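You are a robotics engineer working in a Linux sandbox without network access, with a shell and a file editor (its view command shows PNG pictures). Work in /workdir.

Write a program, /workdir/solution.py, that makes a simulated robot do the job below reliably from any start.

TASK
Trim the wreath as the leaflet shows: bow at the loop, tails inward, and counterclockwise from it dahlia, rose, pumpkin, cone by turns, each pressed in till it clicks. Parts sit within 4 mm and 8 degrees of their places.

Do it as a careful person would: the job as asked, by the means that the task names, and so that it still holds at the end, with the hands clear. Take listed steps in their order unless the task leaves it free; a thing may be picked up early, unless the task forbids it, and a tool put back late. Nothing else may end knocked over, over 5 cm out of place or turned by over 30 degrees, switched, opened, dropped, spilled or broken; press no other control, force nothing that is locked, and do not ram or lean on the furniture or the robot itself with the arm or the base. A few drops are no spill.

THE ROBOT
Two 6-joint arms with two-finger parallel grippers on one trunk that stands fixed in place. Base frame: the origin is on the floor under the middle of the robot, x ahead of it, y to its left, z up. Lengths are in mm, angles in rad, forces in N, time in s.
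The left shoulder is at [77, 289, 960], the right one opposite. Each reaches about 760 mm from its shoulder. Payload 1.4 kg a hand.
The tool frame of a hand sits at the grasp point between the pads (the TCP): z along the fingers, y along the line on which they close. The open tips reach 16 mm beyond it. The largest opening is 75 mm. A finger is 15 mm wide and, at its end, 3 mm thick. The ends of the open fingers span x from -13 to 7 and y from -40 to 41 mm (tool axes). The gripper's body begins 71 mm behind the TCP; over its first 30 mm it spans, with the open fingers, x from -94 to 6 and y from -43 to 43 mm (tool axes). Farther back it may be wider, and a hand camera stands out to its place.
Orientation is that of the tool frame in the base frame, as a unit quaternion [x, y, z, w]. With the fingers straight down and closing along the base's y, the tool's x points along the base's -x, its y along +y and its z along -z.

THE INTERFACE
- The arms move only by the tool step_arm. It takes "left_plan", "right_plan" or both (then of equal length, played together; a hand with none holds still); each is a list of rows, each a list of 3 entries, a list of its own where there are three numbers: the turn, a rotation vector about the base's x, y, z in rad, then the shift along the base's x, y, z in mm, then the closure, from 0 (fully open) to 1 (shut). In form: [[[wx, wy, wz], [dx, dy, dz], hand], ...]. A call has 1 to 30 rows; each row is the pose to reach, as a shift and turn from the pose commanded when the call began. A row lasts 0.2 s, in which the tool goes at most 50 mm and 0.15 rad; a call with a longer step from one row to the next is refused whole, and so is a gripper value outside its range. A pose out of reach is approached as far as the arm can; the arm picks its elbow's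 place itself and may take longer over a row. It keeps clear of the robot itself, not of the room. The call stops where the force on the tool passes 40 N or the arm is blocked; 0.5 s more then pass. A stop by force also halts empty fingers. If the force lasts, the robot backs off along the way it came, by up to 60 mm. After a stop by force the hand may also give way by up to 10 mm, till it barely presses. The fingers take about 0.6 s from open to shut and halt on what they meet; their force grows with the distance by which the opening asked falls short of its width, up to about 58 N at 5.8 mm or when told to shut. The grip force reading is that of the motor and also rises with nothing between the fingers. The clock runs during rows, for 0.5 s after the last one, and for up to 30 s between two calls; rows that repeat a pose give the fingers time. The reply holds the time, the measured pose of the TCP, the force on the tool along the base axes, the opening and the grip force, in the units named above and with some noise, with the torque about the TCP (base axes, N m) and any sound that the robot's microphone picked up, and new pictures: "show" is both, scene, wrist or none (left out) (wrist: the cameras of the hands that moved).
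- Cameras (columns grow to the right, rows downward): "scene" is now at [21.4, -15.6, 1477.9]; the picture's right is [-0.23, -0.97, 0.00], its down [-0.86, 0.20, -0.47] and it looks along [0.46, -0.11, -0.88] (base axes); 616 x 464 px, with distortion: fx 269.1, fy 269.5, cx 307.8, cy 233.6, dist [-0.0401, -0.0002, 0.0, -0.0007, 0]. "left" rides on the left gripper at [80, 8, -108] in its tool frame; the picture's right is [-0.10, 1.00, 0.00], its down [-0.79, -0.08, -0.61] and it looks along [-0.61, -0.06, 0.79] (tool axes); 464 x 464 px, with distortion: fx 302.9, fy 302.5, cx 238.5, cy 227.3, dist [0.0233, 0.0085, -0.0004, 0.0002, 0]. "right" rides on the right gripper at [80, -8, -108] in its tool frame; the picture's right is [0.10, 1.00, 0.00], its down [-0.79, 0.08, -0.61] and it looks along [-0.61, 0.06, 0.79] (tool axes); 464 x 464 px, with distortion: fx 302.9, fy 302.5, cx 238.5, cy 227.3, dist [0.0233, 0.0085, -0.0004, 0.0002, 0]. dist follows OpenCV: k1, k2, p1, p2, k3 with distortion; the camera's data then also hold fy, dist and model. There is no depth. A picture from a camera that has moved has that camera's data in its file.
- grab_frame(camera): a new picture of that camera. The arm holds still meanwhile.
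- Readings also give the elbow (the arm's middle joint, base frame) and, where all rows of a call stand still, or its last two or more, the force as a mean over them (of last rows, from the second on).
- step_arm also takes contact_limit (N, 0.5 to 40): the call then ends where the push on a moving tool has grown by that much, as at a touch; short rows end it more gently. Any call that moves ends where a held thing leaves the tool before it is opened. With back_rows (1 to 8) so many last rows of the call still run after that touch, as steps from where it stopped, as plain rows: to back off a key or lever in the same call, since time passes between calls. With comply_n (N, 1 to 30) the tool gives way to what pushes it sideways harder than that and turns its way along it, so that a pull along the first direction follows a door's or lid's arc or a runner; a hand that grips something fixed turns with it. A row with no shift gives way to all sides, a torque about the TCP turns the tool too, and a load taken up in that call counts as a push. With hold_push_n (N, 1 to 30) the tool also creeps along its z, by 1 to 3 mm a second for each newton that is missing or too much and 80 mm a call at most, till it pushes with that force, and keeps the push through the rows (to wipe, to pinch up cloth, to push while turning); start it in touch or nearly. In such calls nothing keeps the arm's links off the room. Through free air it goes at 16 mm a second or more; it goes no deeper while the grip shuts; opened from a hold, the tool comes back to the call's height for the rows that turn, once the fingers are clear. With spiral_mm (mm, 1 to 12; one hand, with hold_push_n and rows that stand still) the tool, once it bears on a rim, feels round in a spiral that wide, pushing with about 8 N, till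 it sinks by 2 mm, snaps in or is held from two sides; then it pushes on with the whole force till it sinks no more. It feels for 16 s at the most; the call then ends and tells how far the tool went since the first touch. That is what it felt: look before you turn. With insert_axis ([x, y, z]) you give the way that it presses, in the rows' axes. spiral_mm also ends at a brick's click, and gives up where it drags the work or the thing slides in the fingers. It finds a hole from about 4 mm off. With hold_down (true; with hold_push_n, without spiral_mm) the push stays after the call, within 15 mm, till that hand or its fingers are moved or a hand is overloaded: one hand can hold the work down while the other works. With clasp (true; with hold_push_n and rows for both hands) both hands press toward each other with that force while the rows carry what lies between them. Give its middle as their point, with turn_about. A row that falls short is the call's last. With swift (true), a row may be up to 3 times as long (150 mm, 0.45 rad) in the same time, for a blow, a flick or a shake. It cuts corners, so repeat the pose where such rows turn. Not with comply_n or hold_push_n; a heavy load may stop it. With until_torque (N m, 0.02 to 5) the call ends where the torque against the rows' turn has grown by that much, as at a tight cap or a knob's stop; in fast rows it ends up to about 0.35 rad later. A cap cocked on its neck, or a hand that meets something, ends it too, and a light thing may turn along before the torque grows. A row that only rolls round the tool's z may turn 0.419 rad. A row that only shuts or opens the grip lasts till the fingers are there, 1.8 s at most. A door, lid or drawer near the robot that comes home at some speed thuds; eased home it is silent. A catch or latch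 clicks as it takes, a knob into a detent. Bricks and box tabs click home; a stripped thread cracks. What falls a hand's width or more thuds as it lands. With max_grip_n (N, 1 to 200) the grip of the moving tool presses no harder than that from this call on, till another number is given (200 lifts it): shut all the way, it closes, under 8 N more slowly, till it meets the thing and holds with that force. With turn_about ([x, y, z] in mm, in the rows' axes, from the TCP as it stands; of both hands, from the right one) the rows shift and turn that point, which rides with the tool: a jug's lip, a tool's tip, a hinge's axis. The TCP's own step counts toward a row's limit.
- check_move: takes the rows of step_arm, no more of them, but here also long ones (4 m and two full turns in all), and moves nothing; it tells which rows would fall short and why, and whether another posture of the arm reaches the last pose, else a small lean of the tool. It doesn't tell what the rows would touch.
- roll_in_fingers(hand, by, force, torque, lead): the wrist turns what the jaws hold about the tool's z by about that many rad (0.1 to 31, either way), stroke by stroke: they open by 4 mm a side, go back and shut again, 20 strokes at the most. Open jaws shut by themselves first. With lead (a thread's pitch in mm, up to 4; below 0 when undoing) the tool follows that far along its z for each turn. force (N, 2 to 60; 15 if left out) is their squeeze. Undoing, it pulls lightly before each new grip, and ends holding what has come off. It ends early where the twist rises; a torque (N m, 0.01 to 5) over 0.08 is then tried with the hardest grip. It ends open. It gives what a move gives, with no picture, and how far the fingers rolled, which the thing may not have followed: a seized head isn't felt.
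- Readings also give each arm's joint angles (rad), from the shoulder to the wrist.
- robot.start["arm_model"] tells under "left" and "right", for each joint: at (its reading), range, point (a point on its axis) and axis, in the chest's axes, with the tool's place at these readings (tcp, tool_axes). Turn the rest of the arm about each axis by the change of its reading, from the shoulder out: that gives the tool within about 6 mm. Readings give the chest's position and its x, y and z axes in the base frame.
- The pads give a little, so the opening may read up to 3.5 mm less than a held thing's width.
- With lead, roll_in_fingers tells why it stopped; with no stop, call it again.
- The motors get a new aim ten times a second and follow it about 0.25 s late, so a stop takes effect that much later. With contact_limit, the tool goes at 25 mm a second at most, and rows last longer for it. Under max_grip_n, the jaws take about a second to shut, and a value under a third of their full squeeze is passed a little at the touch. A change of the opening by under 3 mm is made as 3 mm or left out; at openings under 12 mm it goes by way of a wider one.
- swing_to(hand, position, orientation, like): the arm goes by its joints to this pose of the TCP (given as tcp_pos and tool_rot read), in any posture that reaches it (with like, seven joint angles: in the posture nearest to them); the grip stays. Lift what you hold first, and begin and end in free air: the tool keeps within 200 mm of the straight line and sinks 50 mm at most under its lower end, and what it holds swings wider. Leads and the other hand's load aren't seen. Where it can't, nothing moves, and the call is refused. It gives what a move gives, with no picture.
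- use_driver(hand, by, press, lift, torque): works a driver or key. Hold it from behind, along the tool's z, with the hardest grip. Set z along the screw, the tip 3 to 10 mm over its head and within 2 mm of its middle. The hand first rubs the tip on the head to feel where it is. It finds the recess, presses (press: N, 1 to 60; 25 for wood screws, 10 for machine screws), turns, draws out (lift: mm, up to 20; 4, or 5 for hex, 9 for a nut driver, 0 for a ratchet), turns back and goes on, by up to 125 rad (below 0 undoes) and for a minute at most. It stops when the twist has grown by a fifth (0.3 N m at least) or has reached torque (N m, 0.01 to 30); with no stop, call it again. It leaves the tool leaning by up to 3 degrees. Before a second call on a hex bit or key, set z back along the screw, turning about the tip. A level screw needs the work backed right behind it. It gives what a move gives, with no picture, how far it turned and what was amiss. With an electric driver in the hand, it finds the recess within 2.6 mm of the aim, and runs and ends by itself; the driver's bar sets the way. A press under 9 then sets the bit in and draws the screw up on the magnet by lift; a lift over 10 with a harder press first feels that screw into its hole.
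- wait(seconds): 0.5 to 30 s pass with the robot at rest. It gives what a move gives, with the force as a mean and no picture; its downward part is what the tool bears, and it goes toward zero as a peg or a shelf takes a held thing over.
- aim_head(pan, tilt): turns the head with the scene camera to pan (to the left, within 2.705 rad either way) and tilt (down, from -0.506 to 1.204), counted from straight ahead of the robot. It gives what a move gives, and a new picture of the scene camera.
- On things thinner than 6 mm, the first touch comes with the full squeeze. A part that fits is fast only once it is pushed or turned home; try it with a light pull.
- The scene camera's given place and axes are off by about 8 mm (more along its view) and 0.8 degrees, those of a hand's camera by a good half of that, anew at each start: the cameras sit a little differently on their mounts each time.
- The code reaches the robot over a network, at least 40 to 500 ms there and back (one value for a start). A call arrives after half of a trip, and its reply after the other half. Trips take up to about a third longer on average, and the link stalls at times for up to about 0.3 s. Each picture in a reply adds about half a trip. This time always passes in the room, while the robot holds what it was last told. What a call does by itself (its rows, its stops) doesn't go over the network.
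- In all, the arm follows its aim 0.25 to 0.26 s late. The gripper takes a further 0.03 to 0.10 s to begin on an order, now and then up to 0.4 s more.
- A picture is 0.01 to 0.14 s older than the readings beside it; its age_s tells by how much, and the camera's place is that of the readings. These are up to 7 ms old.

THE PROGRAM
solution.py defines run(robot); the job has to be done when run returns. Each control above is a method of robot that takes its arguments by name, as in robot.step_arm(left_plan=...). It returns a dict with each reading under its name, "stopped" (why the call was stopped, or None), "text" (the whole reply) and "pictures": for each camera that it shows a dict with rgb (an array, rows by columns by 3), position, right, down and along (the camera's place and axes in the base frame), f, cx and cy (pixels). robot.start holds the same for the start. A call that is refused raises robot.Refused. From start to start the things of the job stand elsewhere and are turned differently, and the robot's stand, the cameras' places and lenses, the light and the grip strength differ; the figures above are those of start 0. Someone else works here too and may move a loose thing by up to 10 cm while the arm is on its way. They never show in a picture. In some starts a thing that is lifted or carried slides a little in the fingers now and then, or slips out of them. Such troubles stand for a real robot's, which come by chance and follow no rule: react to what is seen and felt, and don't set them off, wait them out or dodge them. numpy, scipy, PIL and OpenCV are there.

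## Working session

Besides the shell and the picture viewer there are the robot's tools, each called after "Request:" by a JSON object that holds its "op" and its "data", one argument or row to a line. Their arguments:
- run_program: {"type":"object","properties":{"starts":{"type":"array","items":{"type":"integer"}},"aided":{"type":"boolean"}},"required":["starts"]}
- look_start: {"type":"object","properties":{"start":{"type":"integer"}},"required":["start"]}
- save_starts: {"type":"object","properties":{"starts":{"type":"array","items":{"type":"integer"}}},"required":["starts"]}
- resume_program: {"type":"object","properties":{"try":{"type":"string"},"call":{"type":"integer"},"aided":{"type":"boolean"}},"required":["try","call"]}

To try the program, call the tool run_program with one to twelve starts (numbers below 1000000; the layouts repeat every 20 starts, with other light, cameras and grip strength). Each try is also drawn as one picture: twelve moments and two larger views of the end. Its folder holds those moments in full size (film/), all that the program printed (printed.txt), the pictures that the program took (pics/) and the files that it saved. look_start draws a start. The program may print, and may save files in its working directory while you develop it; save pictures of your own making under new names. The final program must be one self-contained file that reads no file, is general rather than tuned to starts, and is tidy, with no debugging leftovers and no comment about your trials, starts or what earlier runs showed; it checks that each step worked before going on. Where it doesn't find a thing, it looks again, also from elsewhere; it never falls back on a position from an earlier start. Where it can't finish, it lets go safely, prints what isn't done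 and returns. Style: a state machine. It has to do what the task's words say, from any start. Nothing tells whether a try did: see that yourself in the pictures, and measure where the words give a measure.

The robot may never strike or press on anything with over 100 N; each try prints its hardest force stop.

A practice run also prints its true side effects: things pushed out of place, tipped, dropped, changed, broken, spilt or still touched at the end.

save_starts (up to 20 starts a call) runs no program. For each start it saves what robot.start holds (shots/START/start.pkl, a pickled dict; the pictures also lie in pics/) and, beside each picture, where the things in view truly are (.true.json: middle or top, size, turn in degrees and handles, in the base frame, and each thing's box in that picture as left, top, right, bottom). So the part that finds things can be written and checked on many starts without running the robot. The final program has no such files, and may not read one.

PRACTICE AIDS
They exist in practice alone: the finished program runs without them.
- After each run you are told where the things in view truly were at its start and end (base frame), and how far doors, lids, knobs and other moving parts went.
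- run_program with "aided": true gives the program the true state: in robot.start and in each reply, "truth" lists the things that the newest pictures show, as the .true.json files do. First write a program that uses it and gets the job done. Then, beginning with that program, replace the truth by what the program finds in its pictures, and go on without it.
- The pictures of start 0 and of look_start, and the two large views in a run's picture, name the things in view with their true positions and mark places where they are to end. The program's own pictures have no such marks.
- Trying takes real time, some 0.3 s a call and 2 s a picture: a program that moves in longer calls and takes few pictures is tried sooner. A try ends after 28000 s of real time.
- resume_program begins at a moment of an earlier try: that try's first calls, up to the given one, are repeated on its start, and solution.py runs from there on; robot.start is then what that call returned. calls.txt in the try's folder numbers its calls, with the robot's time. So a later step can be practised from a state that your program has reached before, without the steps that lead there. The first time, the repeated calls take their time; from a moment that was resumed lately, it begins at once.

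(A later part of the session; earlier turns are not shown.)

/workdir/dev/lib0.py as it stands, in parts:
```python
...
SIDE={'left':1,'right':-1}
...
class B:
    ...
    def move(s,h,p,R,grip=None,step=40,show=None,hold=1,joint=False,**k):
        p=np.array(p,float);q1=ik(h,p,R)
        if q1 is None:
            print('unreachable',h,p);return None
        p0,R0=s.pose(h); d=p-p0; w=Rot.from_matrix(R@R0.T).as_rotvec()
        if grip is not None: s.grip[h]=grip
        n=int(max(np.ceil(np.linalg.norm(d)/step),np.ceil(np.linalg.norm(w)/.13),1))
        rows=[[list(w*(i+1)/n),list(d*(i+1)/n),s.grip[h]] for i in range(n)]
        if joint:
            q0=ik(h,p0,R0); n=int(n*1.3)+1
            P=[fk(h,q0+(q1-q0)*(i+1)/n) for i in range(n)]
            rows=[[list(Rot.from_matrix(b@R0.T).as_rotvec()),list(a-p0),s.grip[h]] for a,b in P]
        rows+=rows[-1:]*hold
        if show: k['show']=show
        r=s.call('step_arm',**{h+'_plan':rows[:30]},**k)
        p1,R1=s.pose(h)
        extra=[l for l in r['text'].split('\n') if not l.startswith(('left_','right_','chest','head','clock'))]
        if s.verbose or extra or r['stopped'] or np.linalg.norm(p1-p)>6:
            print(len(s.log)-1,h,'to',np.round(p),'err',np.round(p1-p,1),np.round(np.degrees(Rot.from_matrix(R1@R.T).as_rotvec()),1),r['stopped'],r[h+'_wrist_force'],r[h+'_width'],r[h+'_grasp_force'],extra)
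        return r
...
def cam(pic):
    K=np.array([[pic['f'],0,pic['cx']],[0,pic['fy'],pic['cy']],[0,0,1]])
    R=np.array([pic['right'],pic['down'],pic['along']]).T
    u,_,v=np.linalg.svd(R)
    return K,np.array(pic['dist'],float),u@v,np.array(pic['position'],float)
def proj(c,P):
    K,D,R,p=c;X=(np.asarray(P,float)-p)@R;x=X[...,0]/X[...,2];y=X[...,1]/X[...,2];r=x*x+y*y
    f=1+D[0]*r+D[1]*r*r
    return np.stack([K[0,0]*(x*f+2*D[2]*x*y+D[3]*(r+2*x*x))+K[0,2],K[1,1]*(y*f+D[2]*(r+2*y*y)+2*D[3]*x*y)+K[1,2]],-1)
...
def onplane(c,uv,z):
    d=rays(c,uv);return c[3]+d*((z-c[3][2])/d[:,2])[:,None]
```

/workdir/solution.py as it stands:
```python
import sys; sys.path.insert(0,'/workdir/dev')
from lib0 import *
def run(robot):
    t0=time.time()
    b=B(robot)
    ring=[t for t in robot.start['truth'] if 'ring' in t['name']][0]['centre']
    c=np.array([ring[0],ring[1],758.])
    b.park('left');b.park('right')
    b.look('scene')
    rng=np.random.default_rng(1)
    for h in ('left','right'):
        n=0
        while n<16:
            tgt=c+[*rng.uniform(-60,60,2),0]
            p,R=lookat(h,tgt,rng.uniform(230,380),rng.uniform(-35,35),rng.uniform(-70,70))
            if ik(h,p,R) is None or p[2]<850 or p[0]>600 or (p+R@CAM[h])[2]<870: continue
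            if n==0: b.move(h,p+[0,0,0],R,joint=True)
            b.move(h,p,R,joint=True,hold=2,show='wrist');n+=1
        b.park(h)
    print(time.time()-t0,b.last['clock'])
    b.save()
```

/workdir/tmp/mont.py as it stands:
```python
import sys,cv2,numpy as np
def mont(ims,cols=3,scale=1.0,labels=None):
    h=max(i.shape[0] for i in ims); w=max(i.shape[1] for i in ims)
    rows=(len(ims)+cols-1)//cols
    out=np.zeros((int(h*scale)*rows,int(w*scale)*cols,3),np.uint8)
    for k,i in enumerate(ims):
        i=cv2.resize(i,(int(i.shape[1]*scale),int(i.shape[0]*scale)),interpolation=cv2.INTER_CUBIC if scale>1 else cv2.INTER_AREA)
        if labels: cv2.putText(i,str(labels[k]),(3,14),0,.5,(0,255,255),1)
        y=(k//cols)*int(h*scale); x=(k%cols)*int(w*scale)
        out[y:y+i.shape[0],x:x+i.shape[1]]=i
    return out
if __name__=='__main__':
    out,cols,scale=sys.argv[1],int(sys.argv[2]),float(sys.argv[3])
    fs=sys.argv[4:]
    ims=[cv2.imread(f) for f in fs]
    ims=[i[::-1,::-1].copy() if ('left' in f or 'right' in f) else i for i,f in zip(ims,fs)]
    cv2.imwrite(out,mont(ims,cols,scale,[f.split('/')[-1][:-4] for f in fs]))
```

Request:
{"op": "run_program", "data": {
  "starts": [0,1,7,19],
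  "aided": true
}}

```text
start 0: the program ran to its end; ended at 133 s after 39 calls; force stops 0; side effects: none; picture: runs/004_start0/film.png
truly, at the start (base frame, mm): wreath ring middle [431.0, -80.0, 749.0], turned -90.0 degrees; dahlia pick middle [486.0, -563.0, 762.0], turned -58.0 degrees; rose pick middle [358.0, 236.0, 770.0], turned -90.0 degrees; pumpkin pick middle [435.0, -315.0, 776.0], turned -90.0 degrees; cone pick middle [276.0, 282.0, 759.0], turned -78.0 degrees; dahlia pick middle [506.0, 291.0, 762.0], turned -48.0 degrees; rose pick middle [518.0, 156.0, 770.0], turned -90.0 degrees; pumpkin pick middle [336.0, -483.0, 758.0], turned -30.0 degrees; cone pick middle [275.0, -315.0, 781.0], turned -90.0 degrees; dahlia pick middle [545.0, -470.0, 762.0], turned -161.0 degrees; rose pick middle [438.0, 156.0, 770.0], turned -90.0 degrees; pumpkin pick middle [217.0, 149.0, 758.0], turned 118.0 degrees; cone pick middle [599.0, 241.0, 760.0], turned -53.0 degrees; dahlia pick middle [226.0, -475.0, 762.0], turned 166.0 degrees; rose pick middle [358.0, 156.0, 770.0], turned -90.0 degrees; pumpkin pick middle [561.0, -269.0, 762.0], turned 54.0 degrees
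truly, at the end (base frame, mm): wreath ring middle [431.0, -80.0, 749.0], turned -90.0 degrees; dahlia pick middle [486.0, -563.0, 762.0], turned -58.0 degrees; rose pick middle [358.0, 236.0, 770.0], turned -90.0 degrees; pumpkin pick middle [435.0, -315.0, 776.0], turned -90.0 degrees; cone pick middle [276.0, 282.0, 759.0], turned -78.0 degrees; dahlia pick middle [506.0, 291.0, 762.0], turned -48.0 degrees; rose pick middle [518.0, 156.0, 770.0], turned -90.0 degrees; pumpkin pick middle [336.0, -483.0, 758.0], turned -30.0 degrees; cone pick middle [275.0, -315.0, 781.0], turned -90.0 degrees; dahlia pick middle [545.0, -470.0, 762.0], turned -161.0 degrees; rose pick middle [438.0, 156.0, 770.0], turned -90.0 degrees; pumpkin pick middle [217.0, 149.0, 758.0], turned 118.0 degrees; cone pick middle [599.0, 241.0, 760.0], turned -53.0 degrees; dahlia pick middle [226.0, -475.0, 762.0], turned 166.0 degrees; rose pick middle [358.0, 156.0, 770.0], turned -90.0 degrees; pumpkin pick middle [561.0, -269.0, 762.0], turned 54.0 degrees
3 -0.1  0.2] None [0.4, 0.6, -0.7] 75.0 0.0 ["right joints allow a turn about the tool's z of: [3.316, -0.873]"]
26 right to [340. -68. 873.] err [ 1.3 -1.1  0.4] [ 0.1  0.  -0.1] None [0.5, -0.4, -0.4] 75.0 0.0 ["right joints allow a turn about the tool's z of: [1.745, -2.443]"]
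27 right to [ 434. -121.  899.] err [-1.4  3.2  1. ] [0.2 0.  0.3] None [-1.0, -0.6, -0.1] 75.0 0.0 ["right joints allow a turn about the tool's z of: [3.316, -0.873]"]
28 right to [358. -89. 962.] err [ 0.9 -0.7 -2.4] [-0.1  0.3  0.1] None [-0.2, 0.1, -0.9] 75.0 0.1 ["right joints allow a turn about the tool's z of: [1.047, -3.142]"]
29 right to [ 408. -119.  884.] err [ 0.5 -1.3  1. ] [ 0.2  0.2 -0.3] None [0.3, 0.0, 0.0] 75.0 0.1 ["right joints allow a turn about the tool's z of: [2.793, -1.396]"]
30 right to [305. -91. 910.] err [ 0.9  0.7 -0.2] [-0.1 -0.1  0.3] None [0.5, 0.6, 0.4] 75.0 0.1 ["right joints allow a turn about the tool's z of: [2.094, -2.094]"]
31 right to [ 398. -154.  878.] err [-1.8  0.6  0.9] [ 0.1 -0.2  0.4] None [-0.5, 0.0, -0.1] 75.0 0.1 ["right joints allow a turn about the tool's z of: [1.92, -2.269]"]
32 right to [391. -48. 882.] err [ 1.1 -1.   1. ] [ 0.  -0.1 -0.5] None [-0.3, -0.8, -0.4] 75.0 0.0 ["right joints allow a turn about the tool's z of: [2.967, -1.222]"]
33 right to [ 288. -106.  887.] err [-1.6  0.8 -2.3] [-0.3  0.2  0.5] None [-0.3, 0.4, 0.2] 75.0 0.1 ["right joints allow a turn about the tool's z of: [0.873, -3.316]"]
34 right to [ 387. -177.  936.] err [0.5 0.1 1. ] [ 0.4  0.2 -0.4] None [-1.0, -0.7, 1.2] 75.0 0.1 ["right joints allow a turn about the tool's z of: [3.491, -0.698]"]
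35 right to [ 367. -121.  871.] err [-0.1 -1.3  0.7] [0.1 0.3 0.2] None [-1.3, -0.2, -0.2] 75.0 0.0 ["right joints allow a turn about the tool's z of: [2.793, -1.396]"]
36 right to [ 357. -126.  864.] err [ 0.2  1.8 -1.9] [-0.2  0.3  0.4] None [0.6, 1.0, 0.2] 75.0 0.1 ["right joints allow a turn about the tool's z of: [1.745, -2.443]"]
37 right to [ 402. -187.  910.] err [0.3 0.4 0.8] [ 0.4 -0.1 -0.3] None [1.2, -0.1, 0.3] 75.0 0.0 ["right joints allow a turn about the tool's z of: [2.967, -1.222]"]
38 right to [ 279. -220.  963.] err [ 1.4 -0.5  0.3] [-0.4  0.2 -0.2] None [0.4, -0.4, 0.5] 75.0 0.1 ["right joints allow a turn about the tool's z of: [2.793, -1.571]"]
39 right to [ 250. -480. 1000.] err [-0.7 -0.3 -0.3] [-0.3 -0.5  0.5] None [-0.3, 0.3, 0.1] 75.0 0.0 ["right joints allow a turn about the tool's z of: [2.094, -2.094]"]
154.66113257408142 133.1

start 1: the program ran to its end; ended at 132 s after 39 calls; force stops 0; side effects: none; picture: runs/004_start1/film.png
truly, at the start (base frame, mm): wreath ring middle [473.0, 35.0, 749.0], turned -91.0 degrees; dahlia pick middle [452.0, -461.0, 762.0], turned 33.0 degrees; rose pick middle [655.0, 252.0, 764.0], turned -177.0 degrees; pumpkin pick middle [684.0, -238.0, 758.0], turned -134.0 degrees; cone pick middle [261.0, 351.0, 760.0], turned -163.0 degrees; dahlia pick middle [448.0, 416.0, 762.0], turned 9.0 degrees; rose pick middle [568.0, 256.0, 770.0], turned -90.0 degrees; pumpkin pick middle [405.0, -215.0, 776.0], turned -90.0 degrees; cone pick middle [259.0, -227.0, 760.0], turned -134.0 degrees; pumpkin pick middle [271.0, 296.0, 758.0], turned 92.0 degrees; cone pick middle [731.0, 348.0, 760.0], turned -8.0 degrees; dahlia pick middle [280.0, -338.0, 762.0], turned -32.0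 degrees; rose pick middle [408.0, 256.0, 770.0], turned -90.0 degrees; pumpkin pick middle [607.0, -393.0, 758.0], turned -148.0 degrees; cone pick middle [718.0, -367.0, 759.0], turned -161.0 degrees; ribbon bow middle [378.0, -345.0, 760.0], turned -159.0 degrees
truly, at the end (base frame, mm): wreath ring middle [473.0, 35.0, 749.0], turned -91.0 degrees; dahlia pick middle [452.0, -461.0, 762.0], turned 33.0 degrees; rose pick middle [655.0, 252.0, 764.0], turned -177.0 degrees; pumpkin pick middle [684.0, -238.0, 758.0], turned -134.0 degrees; cone pick middle [261.0, 351.0, 760.0], turned -163.0 degrees; dahlia pick middle [448.0, 416.0, 762.0], turned 9.0 degrees; rose pick middle [568.0, 256.0, 770.0], turned -90.0 degrees; pumpkin pick middle [405.0, -215.0, 776.0], turned -90.0 degrees; cone pick middle [259.0, -227.0, 760.0], turned -134.0 degrees; dahlia pick middle [598.0, -282.0, 762.0], turned 96.0 degrees; rose pick middle [639.0, 378.0, 764.0], turned -171.0 degrees; pumpkin pick middle [271.0, 296.0, 758.0], turned 92.0 degrees; cone pick middle [731.0, 348.0, 760.0], turned -8.0 degrees; dahlia pick middle [280.0, -338.0, 762.0], turned -32.0 degrees; rose pick middle [408.0, 256.0, 770.0], turned -90.0 degrees; pumpkin pick middle [607.0, -393.0, 758.0], turned -148.0 degrees
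 38 N', 'stops so far: 1']
31 right to [354.  16. 910.] err [ 1.1 -0.2  1. ] [-0.4 -0.3  0.2] None [1.4, 0.5, -0.8] 74.9 0.0 ["right joints allow a turn about the tool's z of: [2.094, -2.094]", 'hardest press of base, trunk or arm so far: 38 N', 'stops so far: 1']
32 right to [443. -47. 878.] err [0.7 1.  2.2] [ 0.6 -0.7  0.1] None [-1.0, -0.2, 0.0] 74.9 0.0 ["right joints allow a turn about the tool's z of: [1.92, -2.269]", 'hardest press of base, trunk or arm so far: 38 N', 'stops so far: 1']
33 right to [336.  -6. 887.] err [-0.6 -2.  -3.9] [-0.2  0.9  0.1] None [0.3, 0.2, -0.8] 74.9 0.0 ["right joints allow a turn about the tool's z of: [0.873, -3.316]", 'hardest press of base, trunk or arm so far: 38 N', 'stops so far: 1']
34 right to [445. -71. 936.] err [-2.1  2.   2.6] [ 0.3  0.6 -0.2] None [-0.6, 0.1, -0.1] 74.9 0.2 ["right joints allow a turn about the tool's z of: [3.316, -0.698]", 'hardest press of base, trunk or arm so far: 38 N', 'stops so far: 1']
35 right to [413.  -8. 871.] err [ 0.8 -2.   0.7] [ 0.4 -0.2  0.7] None [-0.4, -0.3, 0.0] 74.9 0.1 ["right joints allow a turn about the tool's z of: [2.618, -1.396]", 'hardest press of base, trunk or arm so far: 38 N', 'stops so far: 1']
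36 right to [402. -18. 864.] err [-0.5  1.1 -3.2] [-0.4  0.7  0.2] None [0.8, 1.8, -0.3] 74.9 0.0 ["right joints allow a turn about the tool's z of: [1.745, -2.443]", 'hardest press of base, trunk or arm so far: 38 N', 'stops so far: 1']
37 right to [454. -79. 910.] err [0.  1.9 2.3] [ 0.7  0.3 -0.3] None [-0.7, 0.5, -0.3] 74.9 0.0 ["right joints allow a turn about the tool's z of: [2.967, -1.222]", 'hardest press of base, trunk or arm so far: 38 N', 'stops so far: 1']
38 right to [ 339. -121.  963.] err [-0.1 -4.3 -1.9] [-0.5  0.4 -0.2] None [0.2, 0.3, 0.4] 74.9 0.1 ["right joints allow a turn about the tool's z of: [2.618, -1.571]", 'hardest press of base, trunk or arm so far: 38 N', 'stops so far: 1']
39 right to [ 250. -480. 1000.] err [58.  69.5 -1. ] [ 2.6 -5.5 19.5] stopped in row 21 (right hand): the arm was blocked (forearm on something outside); the commanded pose is now the measured one [0.2, 1.5, -0.9] 74.9 0.0 ["right joints allow a turn about the tool's z of: [2.094, -2.094]", 'the right forearm leant on something, up to 34 N', 'hardest press of base, trunk or arm so far: 38 N', 'stops so far: 2', 'stopped in row 21 (right hand): the arm was blocked (forearm on something outside); the commanded pose is now the measured one']
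156.69388580322266 131.4

start 7: the program ran to its end; ended at 128 s after 39 calls; force stops 0; side effects: none; picture: runs/004_start7/film.png
truly, at the start (base frame, mm): wreath ring middle [508.0, 75.0, 749.0], turned -90.0 degrees; dahlia pick middle [486.0, -315.0, 754.0], turned -126.0 degrees; rose pick middle [496.0, 464.0, 764.0], turned 158.0 degrees; pumpkin pick middle [510.0, -114.0, 758.0], turned 20.0 degrees; cone pick middle [357.0, 449.0, 761.0], turned 153.0 degrees; dahlia pick middle [707.0, 362.0, 762.0], turned 65.0 degrees; rose pick middle [737.0, 446.0, 764.0], turned 131.0 degrees; pumpkin pick middle [430.0, -321.0, 758.0], turned 54.0 degrees; cone pick middle [375.0, -165.0, 781.0], turned -90.0 degrees; dahlia pick middle [616.0, -246.0, 768.0], turned -90.0 degrees; rose pick middle [538.0, 306.0, 770.0], turned -90.0 degrees; pumpkin pick middle [375.0, 305.0, 776.0], turned -90.0 degrees; cone pick middle [615.0, 385.0, 781.0], turned -90.0 degrees; dahlia pick middle [376.0, -246.0, 768.0], turned -90.0 degrees; rose pick middle [458.0, 306.0, 770.0], turned -90.0 degrees; cone pick middle [744.0, -201.0, 762.0], turned -157.0 degrees
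truly, at the end (base frame, mm): wreath ring middle [508.0, 75.0, 749.0], turned -90.0 degrees; dahlia pick middle [486.0, -315.0, 754.0], turned -126.0 degrees; rose pick middle [496.0, 464.0, 764.0], turned 158.0 degrees; pumpkin pick middle [510.0, -114.0, 758.0], turned 20.0 degrees; cone pick middle [357.0, 449.0, 761.0], turned 153.0 degrees; dahlia pick middle [707.0, 362.0, 762.0], turned 65.0 degrees; rose pick middle [737.0, 446.0, 764.0], turned 131.0 degrees; pumpkin pick middle [430.0, -321.0, 758.0], turned 54.0 degrees; cone pick middle [375.0, -165.0, 781.0], turned -90.0 degrees; dahlia pick middle [616.0, -246.0, 768.0], turned -90.0 degrees; rose pick middle [538.0, 306.0, 770.0], turned -90.0 degrees; pumpkin pick middle [375.0, 305.0, 776.0], turned -90.0 degrees; cone pick middle [615.0, 385.0, 781.0], turned -90.0 degrees; dahlia pick middle [376.0, -246.0, 768.0], turned -90.0 degrees; rose pick middle [458.0, 306.0, 770.0], turned -90.0 degrees; pumpkin pick middle [756.0, -313.0, 758.0], turned -47.0 degrees
, -2.269]", 'hardest press of base, trunk or arm so far: 32 N', 'stops so far: 1']
31 right to [371.  33. 887.] err [ 0.9 -2.1 -4.7] [ 0.1  0.5 -0.1] None [0.7, -0.3, 0.7] 75.1 0.0 ["right joints allow a turn about the tool's z of: [0.873, -3.316]", 'hardest press of base, trunk or arm so far: 32 N', 'stops so far: 1']
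32 right to [482. -32. 936.] err [-1.7  1.6  3. ] [-0.1 -0.1  0. ] None [-0.7, -0.8, -1.2] 75.1 0.0 ["right joints allow a turn about the tool's z of: [3.316, -0.698]", 'hardest press of base, trunk or arm so far: 32 N', 'stops so far: 1']
33 right to [438.  21. 864.] err [ 1.4 -1.1  2.1] [ 0.5 -0.1 -0. ] None [-1.1, -0.9, 0.0] 75.1 0.0 ["right joints allow a turn about the tool's z of: [1.745, -2.443]", 'hardest press of base, trunk or arm so far: 32 N', 'stops so far: 1']
34 right to [490. -39. 910.] err [-0.3  1.7 -0.7] [ 0.1 -0.2 -0. ] None [-0.9, -0.2, -0.3] 75.1 0.0 ["right joints allow a turn about the tool's z of: [2.967, -1.222]", 'hardest press of base, trunk or arm so far: 32 N', 'stops so far: 1']
35 right to [376. -82. 963.] err [ 1.1 -2.1 -3.5] [-0.6  0.4  0.1] None [0.2, -0.1, 0.1] 75.1 0.1 ["right joints allow a turn about the tool's z of: [2.618, -1.571]", 'hardest press of base, trunk or arm so far: 32 N', 'stops so far: 1']
36 right to [400.  -8. 878.] err [-0.1  0.3  1.3] [ 0.4 -0.2 -0.1] None [-0.4, 0.3, 0.1] 75.1 0.1 ["right joints allow a turn about the tool's z of: [2.269, -1.92]", 'hardest press of base, trunk or arm so far: 32 N', 'stops so far: 1']
37 right to [484.  49. 903.] err [-0.5  0.3  2.1] [ 0.3 -0.4 -0.1] None [0.0, -1.3, -0.2] 75.1 0.0 ["right joints allow a turn about the tool's z of: [3.142, -0.873]", 'hardest press of base, trunk or arm so far: 32 N', 'stops so far: 1']
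38 right to [494.  78. 864.] err [-1.4  0.9 -5.6] [0.1 0.2 0.5] None [1.9, 1.2, -0.2] 75.1 0.1 ["right joints allow a turn about the tool's z of: [1.222, 0.0]", 'hardest press of base, trunk or arm so far: 32 N', 'stops so far: 1']
39 right to [ 250. -480. 1000.] err [179.7 125.3 -17.4] [  7.5 -13.8  26. ] stopped in row 18 (right hand): the arm was blocked; the commanded pose is now the measured one [-1.0, -0.6, -0.1] 75.1 0.0 ["right joints allow a turn about the tool's z of: [1.92, -2.269]", 'the right forearm leant on something, up to 12 N', 'hardest press of base, trunk or arm so far: 32 N', 'stops so far: 2', 'stopped in row 18 (right hand): the arm was blocked; the commanded pose is now the measured one']
152.7720820903778 128.0

start 19: the program ran to its end; ended at 123 s after 39 calls; force stops 0; side effects: none; picture: runs/004_start19/film.png
truly, at the start (base frame, mm): wreath ring middle [481.0, 52.0, 749.0], turned 88.0 degrees; rose pick middle [408.0, 386.0, 770.0], turned -90.0 degrees; pumpkin pick middle [485.0, -165.0, 776.0], turned -90.0 degrees; cone pick middle [325.0, 385.0, 781.0], turned -90.0 degrees; dahlia pick middle [655.0, 395.0, 762.0], turned -137.0 degrees; rose pick middle [568.0, 306.0, 770.0], turned -90.0 degrees; pumpkin pick middle [468.0, -403.0, 758.0], turned 81.0 degrees; cone pick middle [325.0, -165.0, 781.0], turned -90.0 degrees; dahlia pick middle [293.0, -394.0, 762.0], turned 92.0 degrees; rose pick middle [488.0, 306.0, 770.0], turned -90.0 degrees; pumpkin pick middle [325.0, 305.0, 776.0], turned -90.0 degrees; cone pick middle [670.0, 269.0, 760.0], turned -42.0 degrees; dahlia pick middle [282.0, -279.0, 762.0], turned -89.0 degrees; rose pick middle [537.0, 470.0, 764.0], turned -130.0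 degrees; pumpkin pick middle [638.0, -177.0, 758.0], turned -40.0 degrees; cone pick middle [485.0, -245.0, 781.0], turned -90.0 degrees
truly, at the end (base frame, mm): wreath ring middle [481.0, 52.0, 749.0], turned 88.0 degrees; dahlia pick middle [671.0, -253.0, 762.0], turned 163.0 degrees; rose pick middle [408.0, 386.0, 770.0], turned -90.0 degrees; pumpkin pick middle [485.0, -165.0, 776.0], turned -90.0 degrees; cone pick middle [325.0, 385.0, 781.0], turned -90.0 degrees; dahlia pick middle [655.0, 395.0, 762.0], turned -137.0 degrees; rose pick middle [568.0, 306.0, 770.0], turned -90.0 degrees; pumpkin pick middle [468.0, -403.0, 758.0], turned 81.0 degrees; cone pick middle [325.0, -165.0, 781.0], turned -90.0 degrees; dahlia pick middle [293.0, -394.0, 762.0], turned 92.0 degrees; rose pick middle [488.0, 306.0, 770.0], turned -90.0 degrees; pumpkin pick middle [325.0, 305.0, 776.0], turned -90.0 degrees; cone pick middle [670.0, 269.0, 760.0], turned -42.0 degrees; dahlia pick middle [282.0, -279.0, 762.0], turned -89.0 degrees; rose pick middle [537.0, 470.0, 764.0], turned -130.0 degrees; pumpkin pick middle [638.0, -177.0, 758.0], turned -40.0 degrees
8 N', 'stops so far: 1']
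31 right to [452. -30. 878.] err [-2.1  0.8  3.7] [ 0.2 -0.3 -0.1] None [-0.3, 0.1, 0.2] 75.1 0.0 ["right joints allow a turn about the tool's z of: [1.92, -2.269]", 'hardest press of base, trunk or arm so far: 38 N', 'stops so far: 1']
32 right to [344.  10. 887.] err [ 2.  -1.4 -3.2] [-0.   0.4  0. ] None [0.6, 0.2, -0.3] 75.1 0.1 ["right joints allow a turn about the tool's z of: [0.873, -3.316]", 'hardest press of base, trunk or arm so far: 38 N', 'stops so far: 1']
33 right to [455. -55. 936.] err [-3.   2.4  1.5] [0.1 0.1 0.1] None [0.1, -0.2, 0.2] 75.1 0.2 ["right joints allow a turn about the tool's z of: [3.316, -0.698]", 'hardest press of base, trunk or arm so far: 38 N', 'stops so far: 1']
34 right to [422.   8. 871.] err [ 2.  -1.7  1.4] [-0.1 -0.1  0. ] None [-1.0, -1.1, 0.3] 75.1 0.2 ["right joints allow a turn about the tool's z of: [2.618, -1.396]", 'hardest press of base, trunk or arm so far: 38 N', 'stops so far: 1']
35 right to [411.  -2. 864.] err [-1.9  0.7 -4.7] [-0.   0.5  0.2] None [-1.4, -0.6, 0.6] 75.1 0.0 ["right joints allow a turn about the tool's z of: [1.745, -2.443]", 'hardest press of base, trunk or arm so far: 38 N', 'stops so far: 1']
36 right to [463. -62. 910.] err [-0.   0.6  1.9] [ 0.5  0.1 -0.4] None [0.1, 0.0, -0.4] 75.1 0.0 ["right joints allow a turn about the tool's z of: [2.967, -1.222]", 'hardest press of base, trunk or arm so far: 38 N', 'stops so far: 1']
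37 right to [ 349. -105.  963.] err [ 3.1 -0.8  2.2] [-0.1 -0.   0.4] None [0.2, 0.2, -0.5] 75.1 0.1 ["right joints allow a turn about the tool's z of: [2.618, -1.571]", 'hardest press of base, trunk or arm so far: 38 N', 'stops so far: 1']
38 right to [373. -31. 878.] err [-3.6  0.3  1.1] [ 0.4 -0.3 -0.3] None [1.7, 1.2, 0.8] 75.1 0.0 ["right joints allow a turn about the tool's z of: [2.269, -1.92]", 'hardest press of base, trunk or arm so far: 38 N', 'stops so far: 1']
39 right to [ 250. -480. 1000.] err [109.4 118.2 -36.4] [ 5.8 -9.7 34.1] stopped in row 18 (right hand): the arm was blocked (forearm on something outside); the commanded pose is now the measured one [0.9, 1.7, 0.0] 75.1 0.0 ["right joints allow a turn about the tool's z of: [2.269, -2.094]", 'the right forearm leant on something, up to 37 N', 'hardest press of base, trunk or arm so far: 38 N', 'stops so far: 2', 'stopped in row 18 (right hand): the arm was blocked (forearm on something outside); the commanded pose is now the measured one']
150.70233917236328 122.7
```

```bash
cd /workdir; ls runs; tail -n 5 runs/00[4-9]*/printed.txt
```

```text
002_start1
003_start0
004_start0
004_start1
004_start19
004_start7
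==> runs/004_start0/printed.txt <==
36 right to [ 357. -126.  864.] err [ 0.2  1.8 -1.9] [-0.2  0.3  0.4] None [0.6, 1.0, 0.2] 75.0 0.1 ["right joints allow a turn about the tool's z of: [1.745, -2.443]"]
37 right to [ 402. -187.  910.] err [0.3 0.4 0.8] [ 0.4 -0.1 -0.3] None [1.2, -0.1, 0.3] 75.0 0.0 ["right joints allow a turn about the tool's z of: [2.967, -1.222]"]
38 right to [ 279. -220.  963.] err [ 1.4 -0.5  0.3] [-0.4  0.2 -0.2] None [0.4, -0.4, 0.5] 75.0 0.1 ["right joints allow a turn about the tool's z of: [2.793, -1.571]"]
39 right to [ 250. -480. 1000.] err [-0.7 -0.3 -0.3] [-0.3 -0.5  0.5] None [-0.3, 0.3, 0.1] 75.0 0.0 ["right joints allow a turn about the tool's z of: [2.094, -2.094]"]
154.66113257408142 133.1

==> runs/004_start1/printed.txt <==
36 right to [402. -18. 864.] err [-0.5  1.1 -3.2] [-0.4  0.7  0.2] None [0.8, 1.8, -0.3] 74.9 0.0 ["right joints allow a turn about the tool's z of: [1.745, -2.443]", 'hardest press of base, trunk or arm so far: 38 N', 'stops so far: 1']
37 right to [454. -79. 910.] err [0.  1.9 2.3] [ 0.7  0.3 -0.3] None [-0.7, 0.5, -0.3] 74.9 0.0 ["right joints allow a turn about the tool's z of: [2.967, -1.222]", 'hardest press of base, trunk or arm so far: 38 N', 'stops so far: 1']
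38 right to [ 339. -121.  963.] err [-0.1 -4.3 -1.9] [-0.5  0.4 -0.2] None [0.2, 0.3, 0.4] 74.9 0.1 ["right joints allow a turn about the tool's z of: [2.618, -1.571]", 'hardest press of base, trunk or arm so far: 38 N', 'stops so far: 1']
39 right to [ 250. -480. 1000.] err [58.  69.5 -1. ] [ 2.6 -5.5 19.5] stopped in row 21 (right hand): the arm was blocked (forearm on something outside); the commanded pose is now the measured one [0.2, 1.5, -0.9] 74.9 0.0 ["right joints allow a turn about the tool's z of: [2.094, -2.094]", 'the right forearm leant on something, up to 34 N', 'hardest press of base, trunk or arm so far: 38 N', 'stops so far: 2', 'stopped in row 21 (right hand): the arm was blocked (forearm on something outside); the commanded pose is now the measured one']
156.69388580322266 131.4

==> runs/004_start19/printed.txt <==
36 right to [463. -62. 910.] err [-0.   0.6  1.9] [ 0.5  0.1 -0.4] None [0.1, 0.0, -0.4] 75.1 0.0 ["right joints allow a turn about the tool's z of: [2.967, -1.222]", 'hardest press of base, trunk or arm so far: 38 N', 'stops so far: 1']
37 right to [ 349. -105.  963.] err [ 3.1 -0.8  2.2] [-0.1 -0.   0.4] None [0.2, 0.2, -0.5] 75.1 0.1 ["right joints allow a turn about the tool's z of: [2.618, -1.571]", 'hardest press of base, trunk or arm so far: 38 N', 'stops so far: 1']
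38 right to [373. -31. 878.] err [-3.6  0.3  1.1] [ 0.4 -0.3 -0.3] None [1.7, 1.2, 0.8] 75.1 0.0 ["right joints allow a turn about the tool's z of: [2.269, -1.92]", 'hardest press of base, trunk or arm so far: 38 N', 'stops so far: 1']
39 right to [ 250. -480. 1000.] err [109.4 118.2 -36.4] [ 5.8 -9.7 34.1] stopped in row 18 (right hand): the arm was blocked (forearm on something outside); the commanded pose is now the measured one [0.9, 1.7, 0.0] 75.1 0.0 ["right joints allow a turn about the tool's z of: [2.269, -2.094]", 'the right forearm leant on something, up to 37 N', 'hardest press of base, trunk or arm so far: 38 N', 'stops so far: 2', 'stopped in row 18 (right hand): the arm was blocked (forearm on something outside); the commanded pose is now the measured one']
150.70233917236328 122.7

==> runs/004_start7/printed.txt <==
36 right to [400.  -8. 878.] err [-0.1  0.3  1.3] [ 0.4 -0.2 -0.1] None [-0.4, 0.3, 0.1] 75.1 0.1 ["right joints allow a turn about the tool's z of: [2.269, -1.92]", 'hardest press of base, trunk or arm so far: 32 N', 'stops so far: 1']
37 right to [484.  49. 903.] err [-0.5  0.3  2.1] [ 0.3 -0.4 -0.1] None [0.0, -1.3, -0.2] 75.1 0.0 ["right joints allow a turn about the tool's z of: [3.142, -0.873]", 'hardest press of base, trunk or arm so far: 32 N', 'stops so far: 1']
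38 right to [494.  78. 864.] err [-1.4  0.9 -5.6] [0.1 0.2 0.5] None [1.9, 1.2, -0.2] 75.1 0.1 ["right joints allow a turn about the tool's z of: [1.222, 0.0]", 'hardest press of base, trunk or arm so far: 32 N', 'stops so far: 1']
39 right to [ 250. -480. 1000.] err [179.7 125.3 -17.4] [  7.5 -13.8  26. ] stopped in row 18 (right hand): the arm was blocked; the commanded pose is now the measured one [-1.0, -0.6, -0.1] 75.1 0.0 ["right joints allow a turn about the tool's z of: [1.92, -2.269]", 'the right forearm leant on something, up to 12 N', 'hardest press of base, trunk or arm so far: 32 N', 'stops so far: 2', 'stopped in row 18 (right hand): the arm was blocked; the commanded pose is now the measured one']
152.7720820903778 128.0
```

```bash
cd /workdir; sed -i "s/'chest','head','clock'))\]/'chest','head','clock','hardest','stops so','right joints','left joints','stopped in'))]/" dev/lib0.py
cd runs/004_start7/pics; python3 ../../../tmp/mont.py /workdir/tmp/m.png 4 0.9 $(ls *left.png | sed -n 2,5p) $(ls *right.png | sed -n 2,5p)
```

```text
(no output)
```

View /workdir/tmp/m.png

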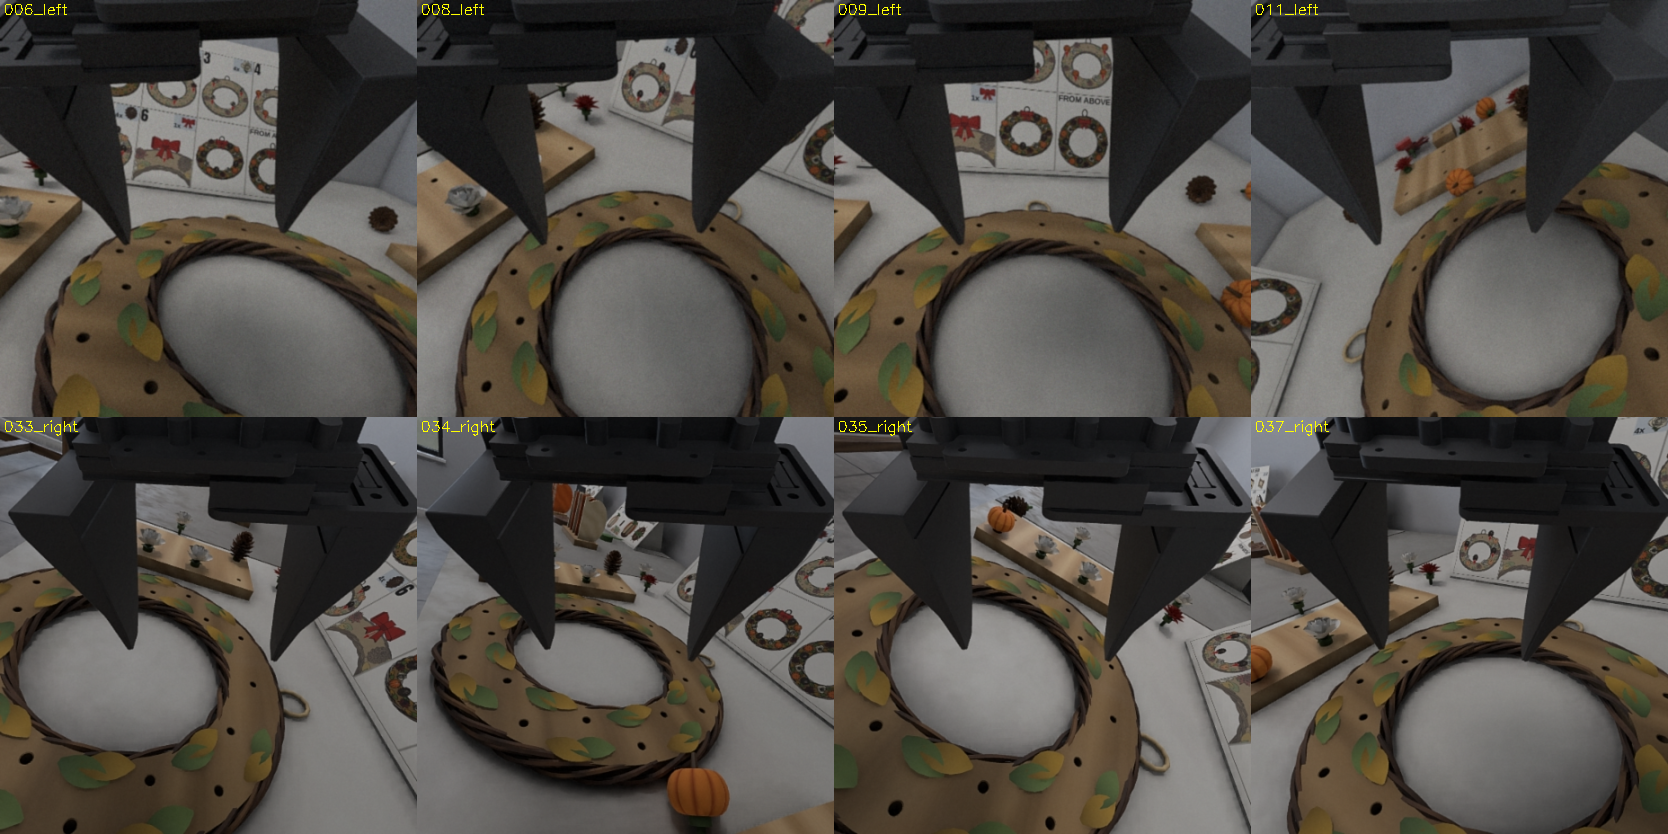

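```bash
cd /workdir; cat > dev/holes.py <<'E'
from lib0 import *
def find_holes(rgb):
    f=cv2.GaussianBlur(rgb.astype(np.float32),(0,0),.7)
    red=f[...,0]
    bg=cv2.morphologyEx(red,cv2.MORPH_CLOSE,cv2.getStructuringElement(cv2.MORPH_ELLIPSE,(27,27)))
    dark=1-red/np.maximum(bg,1)
    n,lab,st,ce=cv2.connectedComponentsWithStats((dark>.4).astype(np.uint8))
    out=[]
    for i in range(1,n):
        x,y,w,h,a=st[i]
        if a<4 or max(w,h)>34 or x<4 or y<4 or x+w>rgb.shape[1]-4 or y+h>rgb.shape[0]-4: continue
        sl=np.s_[y-4:y+h+4,x-4:x+w+4];m=(lab[sl]==i).astype(np.uint8)
        d2=cv2.dilate(m,np.ones((3,3),np.uint8));d3=cv2.dilate(m,np.ones((5,5),np.uint8));rim=(cv2.dilate(m,np.ones((7,7),np.uint8))-d3)>0
        c=f[sl][rim]
        med=np.median(c,0)
        if np.mean((c[:,0]>1.3*c[:,2])&(c[:,0]>1.08*c[:,1])&(c[:,0]<1.8*c[:,1]))<.9 or np.percentile(c[:,0],8)<.8*med[0]: continue
        lo=red[sl][m>0].min()
        if lo>.55*med[0]: continue
        wgt=np.clip((med[0]*.9-red[sl])/(med[0]*.9-med[0]*.5),0,1)*d2
        yy,xx=np.mgrid[sl]
        out.append(((wgt*xx).sum()/wgt.sum(),(wgt*yy).sum()/wgt.sum(),wgt.sum()))
    return np.array(out).reshape(-1,3)
E
cat > tmp/a1.py <<'E'
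import sys;sys.path.insert(0,'dev');sys.path.insert(0,'tmp')
from holes import *
from mont import mont
ims=[]
for s in (0,1,7,19):
    L=pickle.load(open(f'runs/004_start{s}/log.pkl','rb'))
    ring=[t for t in L[0][2]['truth'] if 'ring' in t['name']][0]
    im=np.full((460,460,3),255,np.uint8)
    for n,k,r in L:
        for c,p in r.get('pictures',{}).items():
            H=find_holes(p['rgb'])
            if len(H)==0: continue
            P=onplane(cam(p),H[:,:2],758)-ring['centre']
            for q in P: cv2.circle(im,(int(230-q[1]),int(230-q[0])),1 if c!='scene' else 3,dict(left=(255,0,0),right=(0,0,255),scene=(0,160,0))[c],-1)
    ims.append(im)
    for h in SIDE:
        r=L[0][2];K,D,R,p=cam(r['pictures'][h]);Rt=Rot.from_quat(r[h+'_tool_rot']).as_matrix()
        print(s,h,Rt.T@(p-r[h+'_tcp_pos']),(Rt.T@R).T.ravel(),K[0,0],K[:2,2],D)
cv2.imwrite('tmp/m.png',mont(ims,4))
E
python3 tmp/a1.py
```

```text
0 left [  79.2     7.39 -107.86] [-0.1   1.    0.   -0.79 -0.08 -0.61 -0.61 -0.06  0.79] 302.9 [238.5 227.3] [ 0.02  0.01 -0.    0.    0.  ]
0 right [  80.65   -7.3  -108.02] [ 0.1   1.    0.   -0.79  0.08 -0.61 -0.61  0.06  0.79] 302.9 [238.5 227.3] [ 0.02  0.01 -0.    0.    0.  ]
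1 left [  79.7     8.63 -108.07] [-0.1   1.   -0.   -0.79 -0.08 -0.61 -0.61 -0.06  0.79] 302.9 [238.5 227.3] [ 0.02  0.01 -0.    0.    0.  ]
1 right [  80.17   -8.84 -108.3 ] [ 0.1   1.   -0.   -0.79  0.08 -0.61 -0.61  0.06  0.79] 302.9 [238.5 227.3] [ 0.02  0.01 -0.    0.    0.  ]
7 left [  79.39    7.45 -107.82] [-0.1   1.   -0.   -0.79 -0.08 -0.61 -0.61 -0.06  0.79] 302.9 [238.5 227.3] [ 0.02  0.01 -0.    0.    0.  ]
7 right [  80.38   -6.95 -108.01] [ 0.1   1.   -0.   -0.79  0.08 -0.61 -0.61  0.06  0.79] 302.9 [238.5 227.3] [ 0.02  0.01 -0.    0.    0.  ]
19 left [  79.27    8.27 -107.75] [-0.1   1.   -0.   -0.79 -0.08 -0.61 -0.61 -0.06  0.79] 302.9 [238.5 227.3] [ 0.02  0.01 -0.    0.    0.  ]
19 right [  80.5    -8.19 -108.05] [ 0.1   1.   -0.   -0.79  0.08 -0.61 -0.61  0.06  0.79] 302.9 [238.5 227.3] [ 0.02  0.01 -0.    0.    0.  ]
```

View /workdir/tmp/m.png

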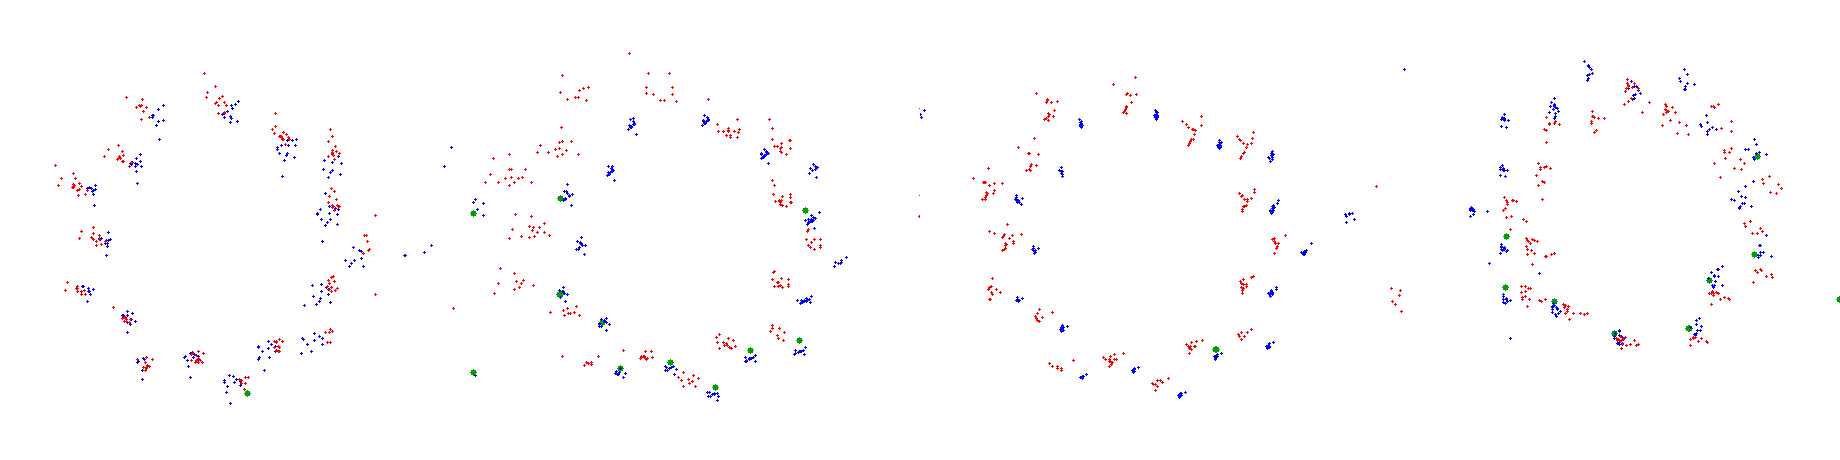

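```bash
cd /workdir; cat > tmp/a2.py <<'E'
import sys;sys.path.insert(0,'dev');sys.path.insert(0,'tmp')
from holes import *
from scipy.optimize import least_squares
ang=np.radians(np.r_[0,np.linspace(33,327,16)]);rr=np.r_[125,[140,112]*8]
pat=np.c_[rr*np.cos(ang),rr*np.sin(ang),np.zeros(17)]
def pert(c,x): return c[0],c[1],rv(x[:3]/300)@c[2],c[3]+x[3:]
views=[]
for s in (0,1,7,19):
    L=pickle.load(open(f'runs/004_start{s}/log.pkl','rb'))
    ring=[t for t in L[0][2]['truth'] if 'ring' in t['name']][0]
    Rr=Rz(rad(ring['yaw']+90));c0=np.array([*ring['centre'][:2],758.])-Rr@[21,0,0]
    W=pat@Rr.T+c0
    for n,k,r in L[1:]:
        for h,p in r.get('pictures',{}).items():
            if h=='scene' or n=='grab_frame': continue
            H=find_holes(p['rgb'])[:,:2];c=cam(p)
            if len(H)<6: continue
            U=proj(c,W);best=(0,)
            for i in range(len(H)):
                for j in range(17):
                    sh=H[i]-U[j]
                    if np.linalg.norm(sh)>60: continue
                    x=np.zeros(6);V=U+sh
                    for th in (18,10,5):
                        d=np.linalg.norm(H[:,None]-V[None],axis=2);jj=d.argmin(1);ok=d.min(1)<th
                        if ok.sum()<5:break
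                        x=least_squares(lambda x:np.r_[(proj(pert(c,x),W[jj[ok]])-H[ok]).ravel(),x*.05],x,max_nfev=4).x;V=proj(pert(c,x),W)
                    else:
                        sc=(1-d.min(1)[ok]/5).sum()
                        if sc>best[0]:best=(sc,x,jj[ok],H[ok])
            if best[0]>4 and len(best[2])>=6: views.append(dict(s=s,h=h,c=c,x=best[1],j=best[2],uv=best[3],Rr=Rr,c0=c0,r=r,n=len(H)))
print(len(views),np.mean([len(v['j']) for v in views]),np.mean([v['n'] for v in views]))
for it in range(25):
    for v in views:
        W=pat@v['Rr'].T+v['c0']
        v['x']=least_squares(lambda x:(proj(pert(v['c'],x),W[v['j']])-v['uv']).ravel(),v['x'],loss='soft_l1',max_nfev=4).x
    acc=[[] for _ in range(17)]
    for v in views:
        P=(onplane(pert(v['c'],v['x']),v['uv'],758)-v['c0'])@v['Rr']
        for j,p in zip(v['j'],P):acc[j].append(p)
    pat=np.array([np.median(a,0) for a in acc])
print(np.c_[np.hypot(pat[:,0],pat[:,1]),np.degrees(np.arctan2(pat[:,1],pat[:,0])),[len(a) for a in acc],[np.std(a,0)[:2] for a in acc]])
for v in views: v['r']={k:x for k,x in v['r'].items() if k not in('truth',)}
pickle.dump((pat,views),open('tmp/ringviews.pkl','wb'))
E
time python3 tmp/a2.py
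```

```text
75 10.146666666666667 12.92
[[ 124.52   -0.07   52.      0.11    0.08]
 [ 136.4    31.3    38.      0.11    0.09]
 [ 113.54   51.42   45.      0.1     0.09]
 [ 137.31   71.26   42.      0.11    0.11]
 [ 114.44   91.4    43.      0.11    0.1 ]
 [ 138.37  111.1    33.      0.09    0.08]
 [ 115.39  130.95   30.      0.12    0.11]
 [ 139.13  150.56   33.      0.12    0.11]
 [ 116.13  170.25   49.      0.09    0.1 ]
 [ 139.67 -170.16   48.      0.1     0.1 ]
 [ 116.15 -150.63   52.      0.1     0.11]
 [ 139.18 -130.96   46.      0.12    0.07]
 [ 115.23 -111.34   54.      0.1     0.1 ]
 [ 137.92  -91.43   42.      0.15    0.12]
 [ 113.96  -71.7    58.      0.13    0.1 ]
 [ 136.59  -51.58   37.      0.13    0.12]
 [ 112.89  -31.55   59.      0.1     0.1 ]]
real	0m40.072s
user	0m29.646s
sys	0m0.589s
```

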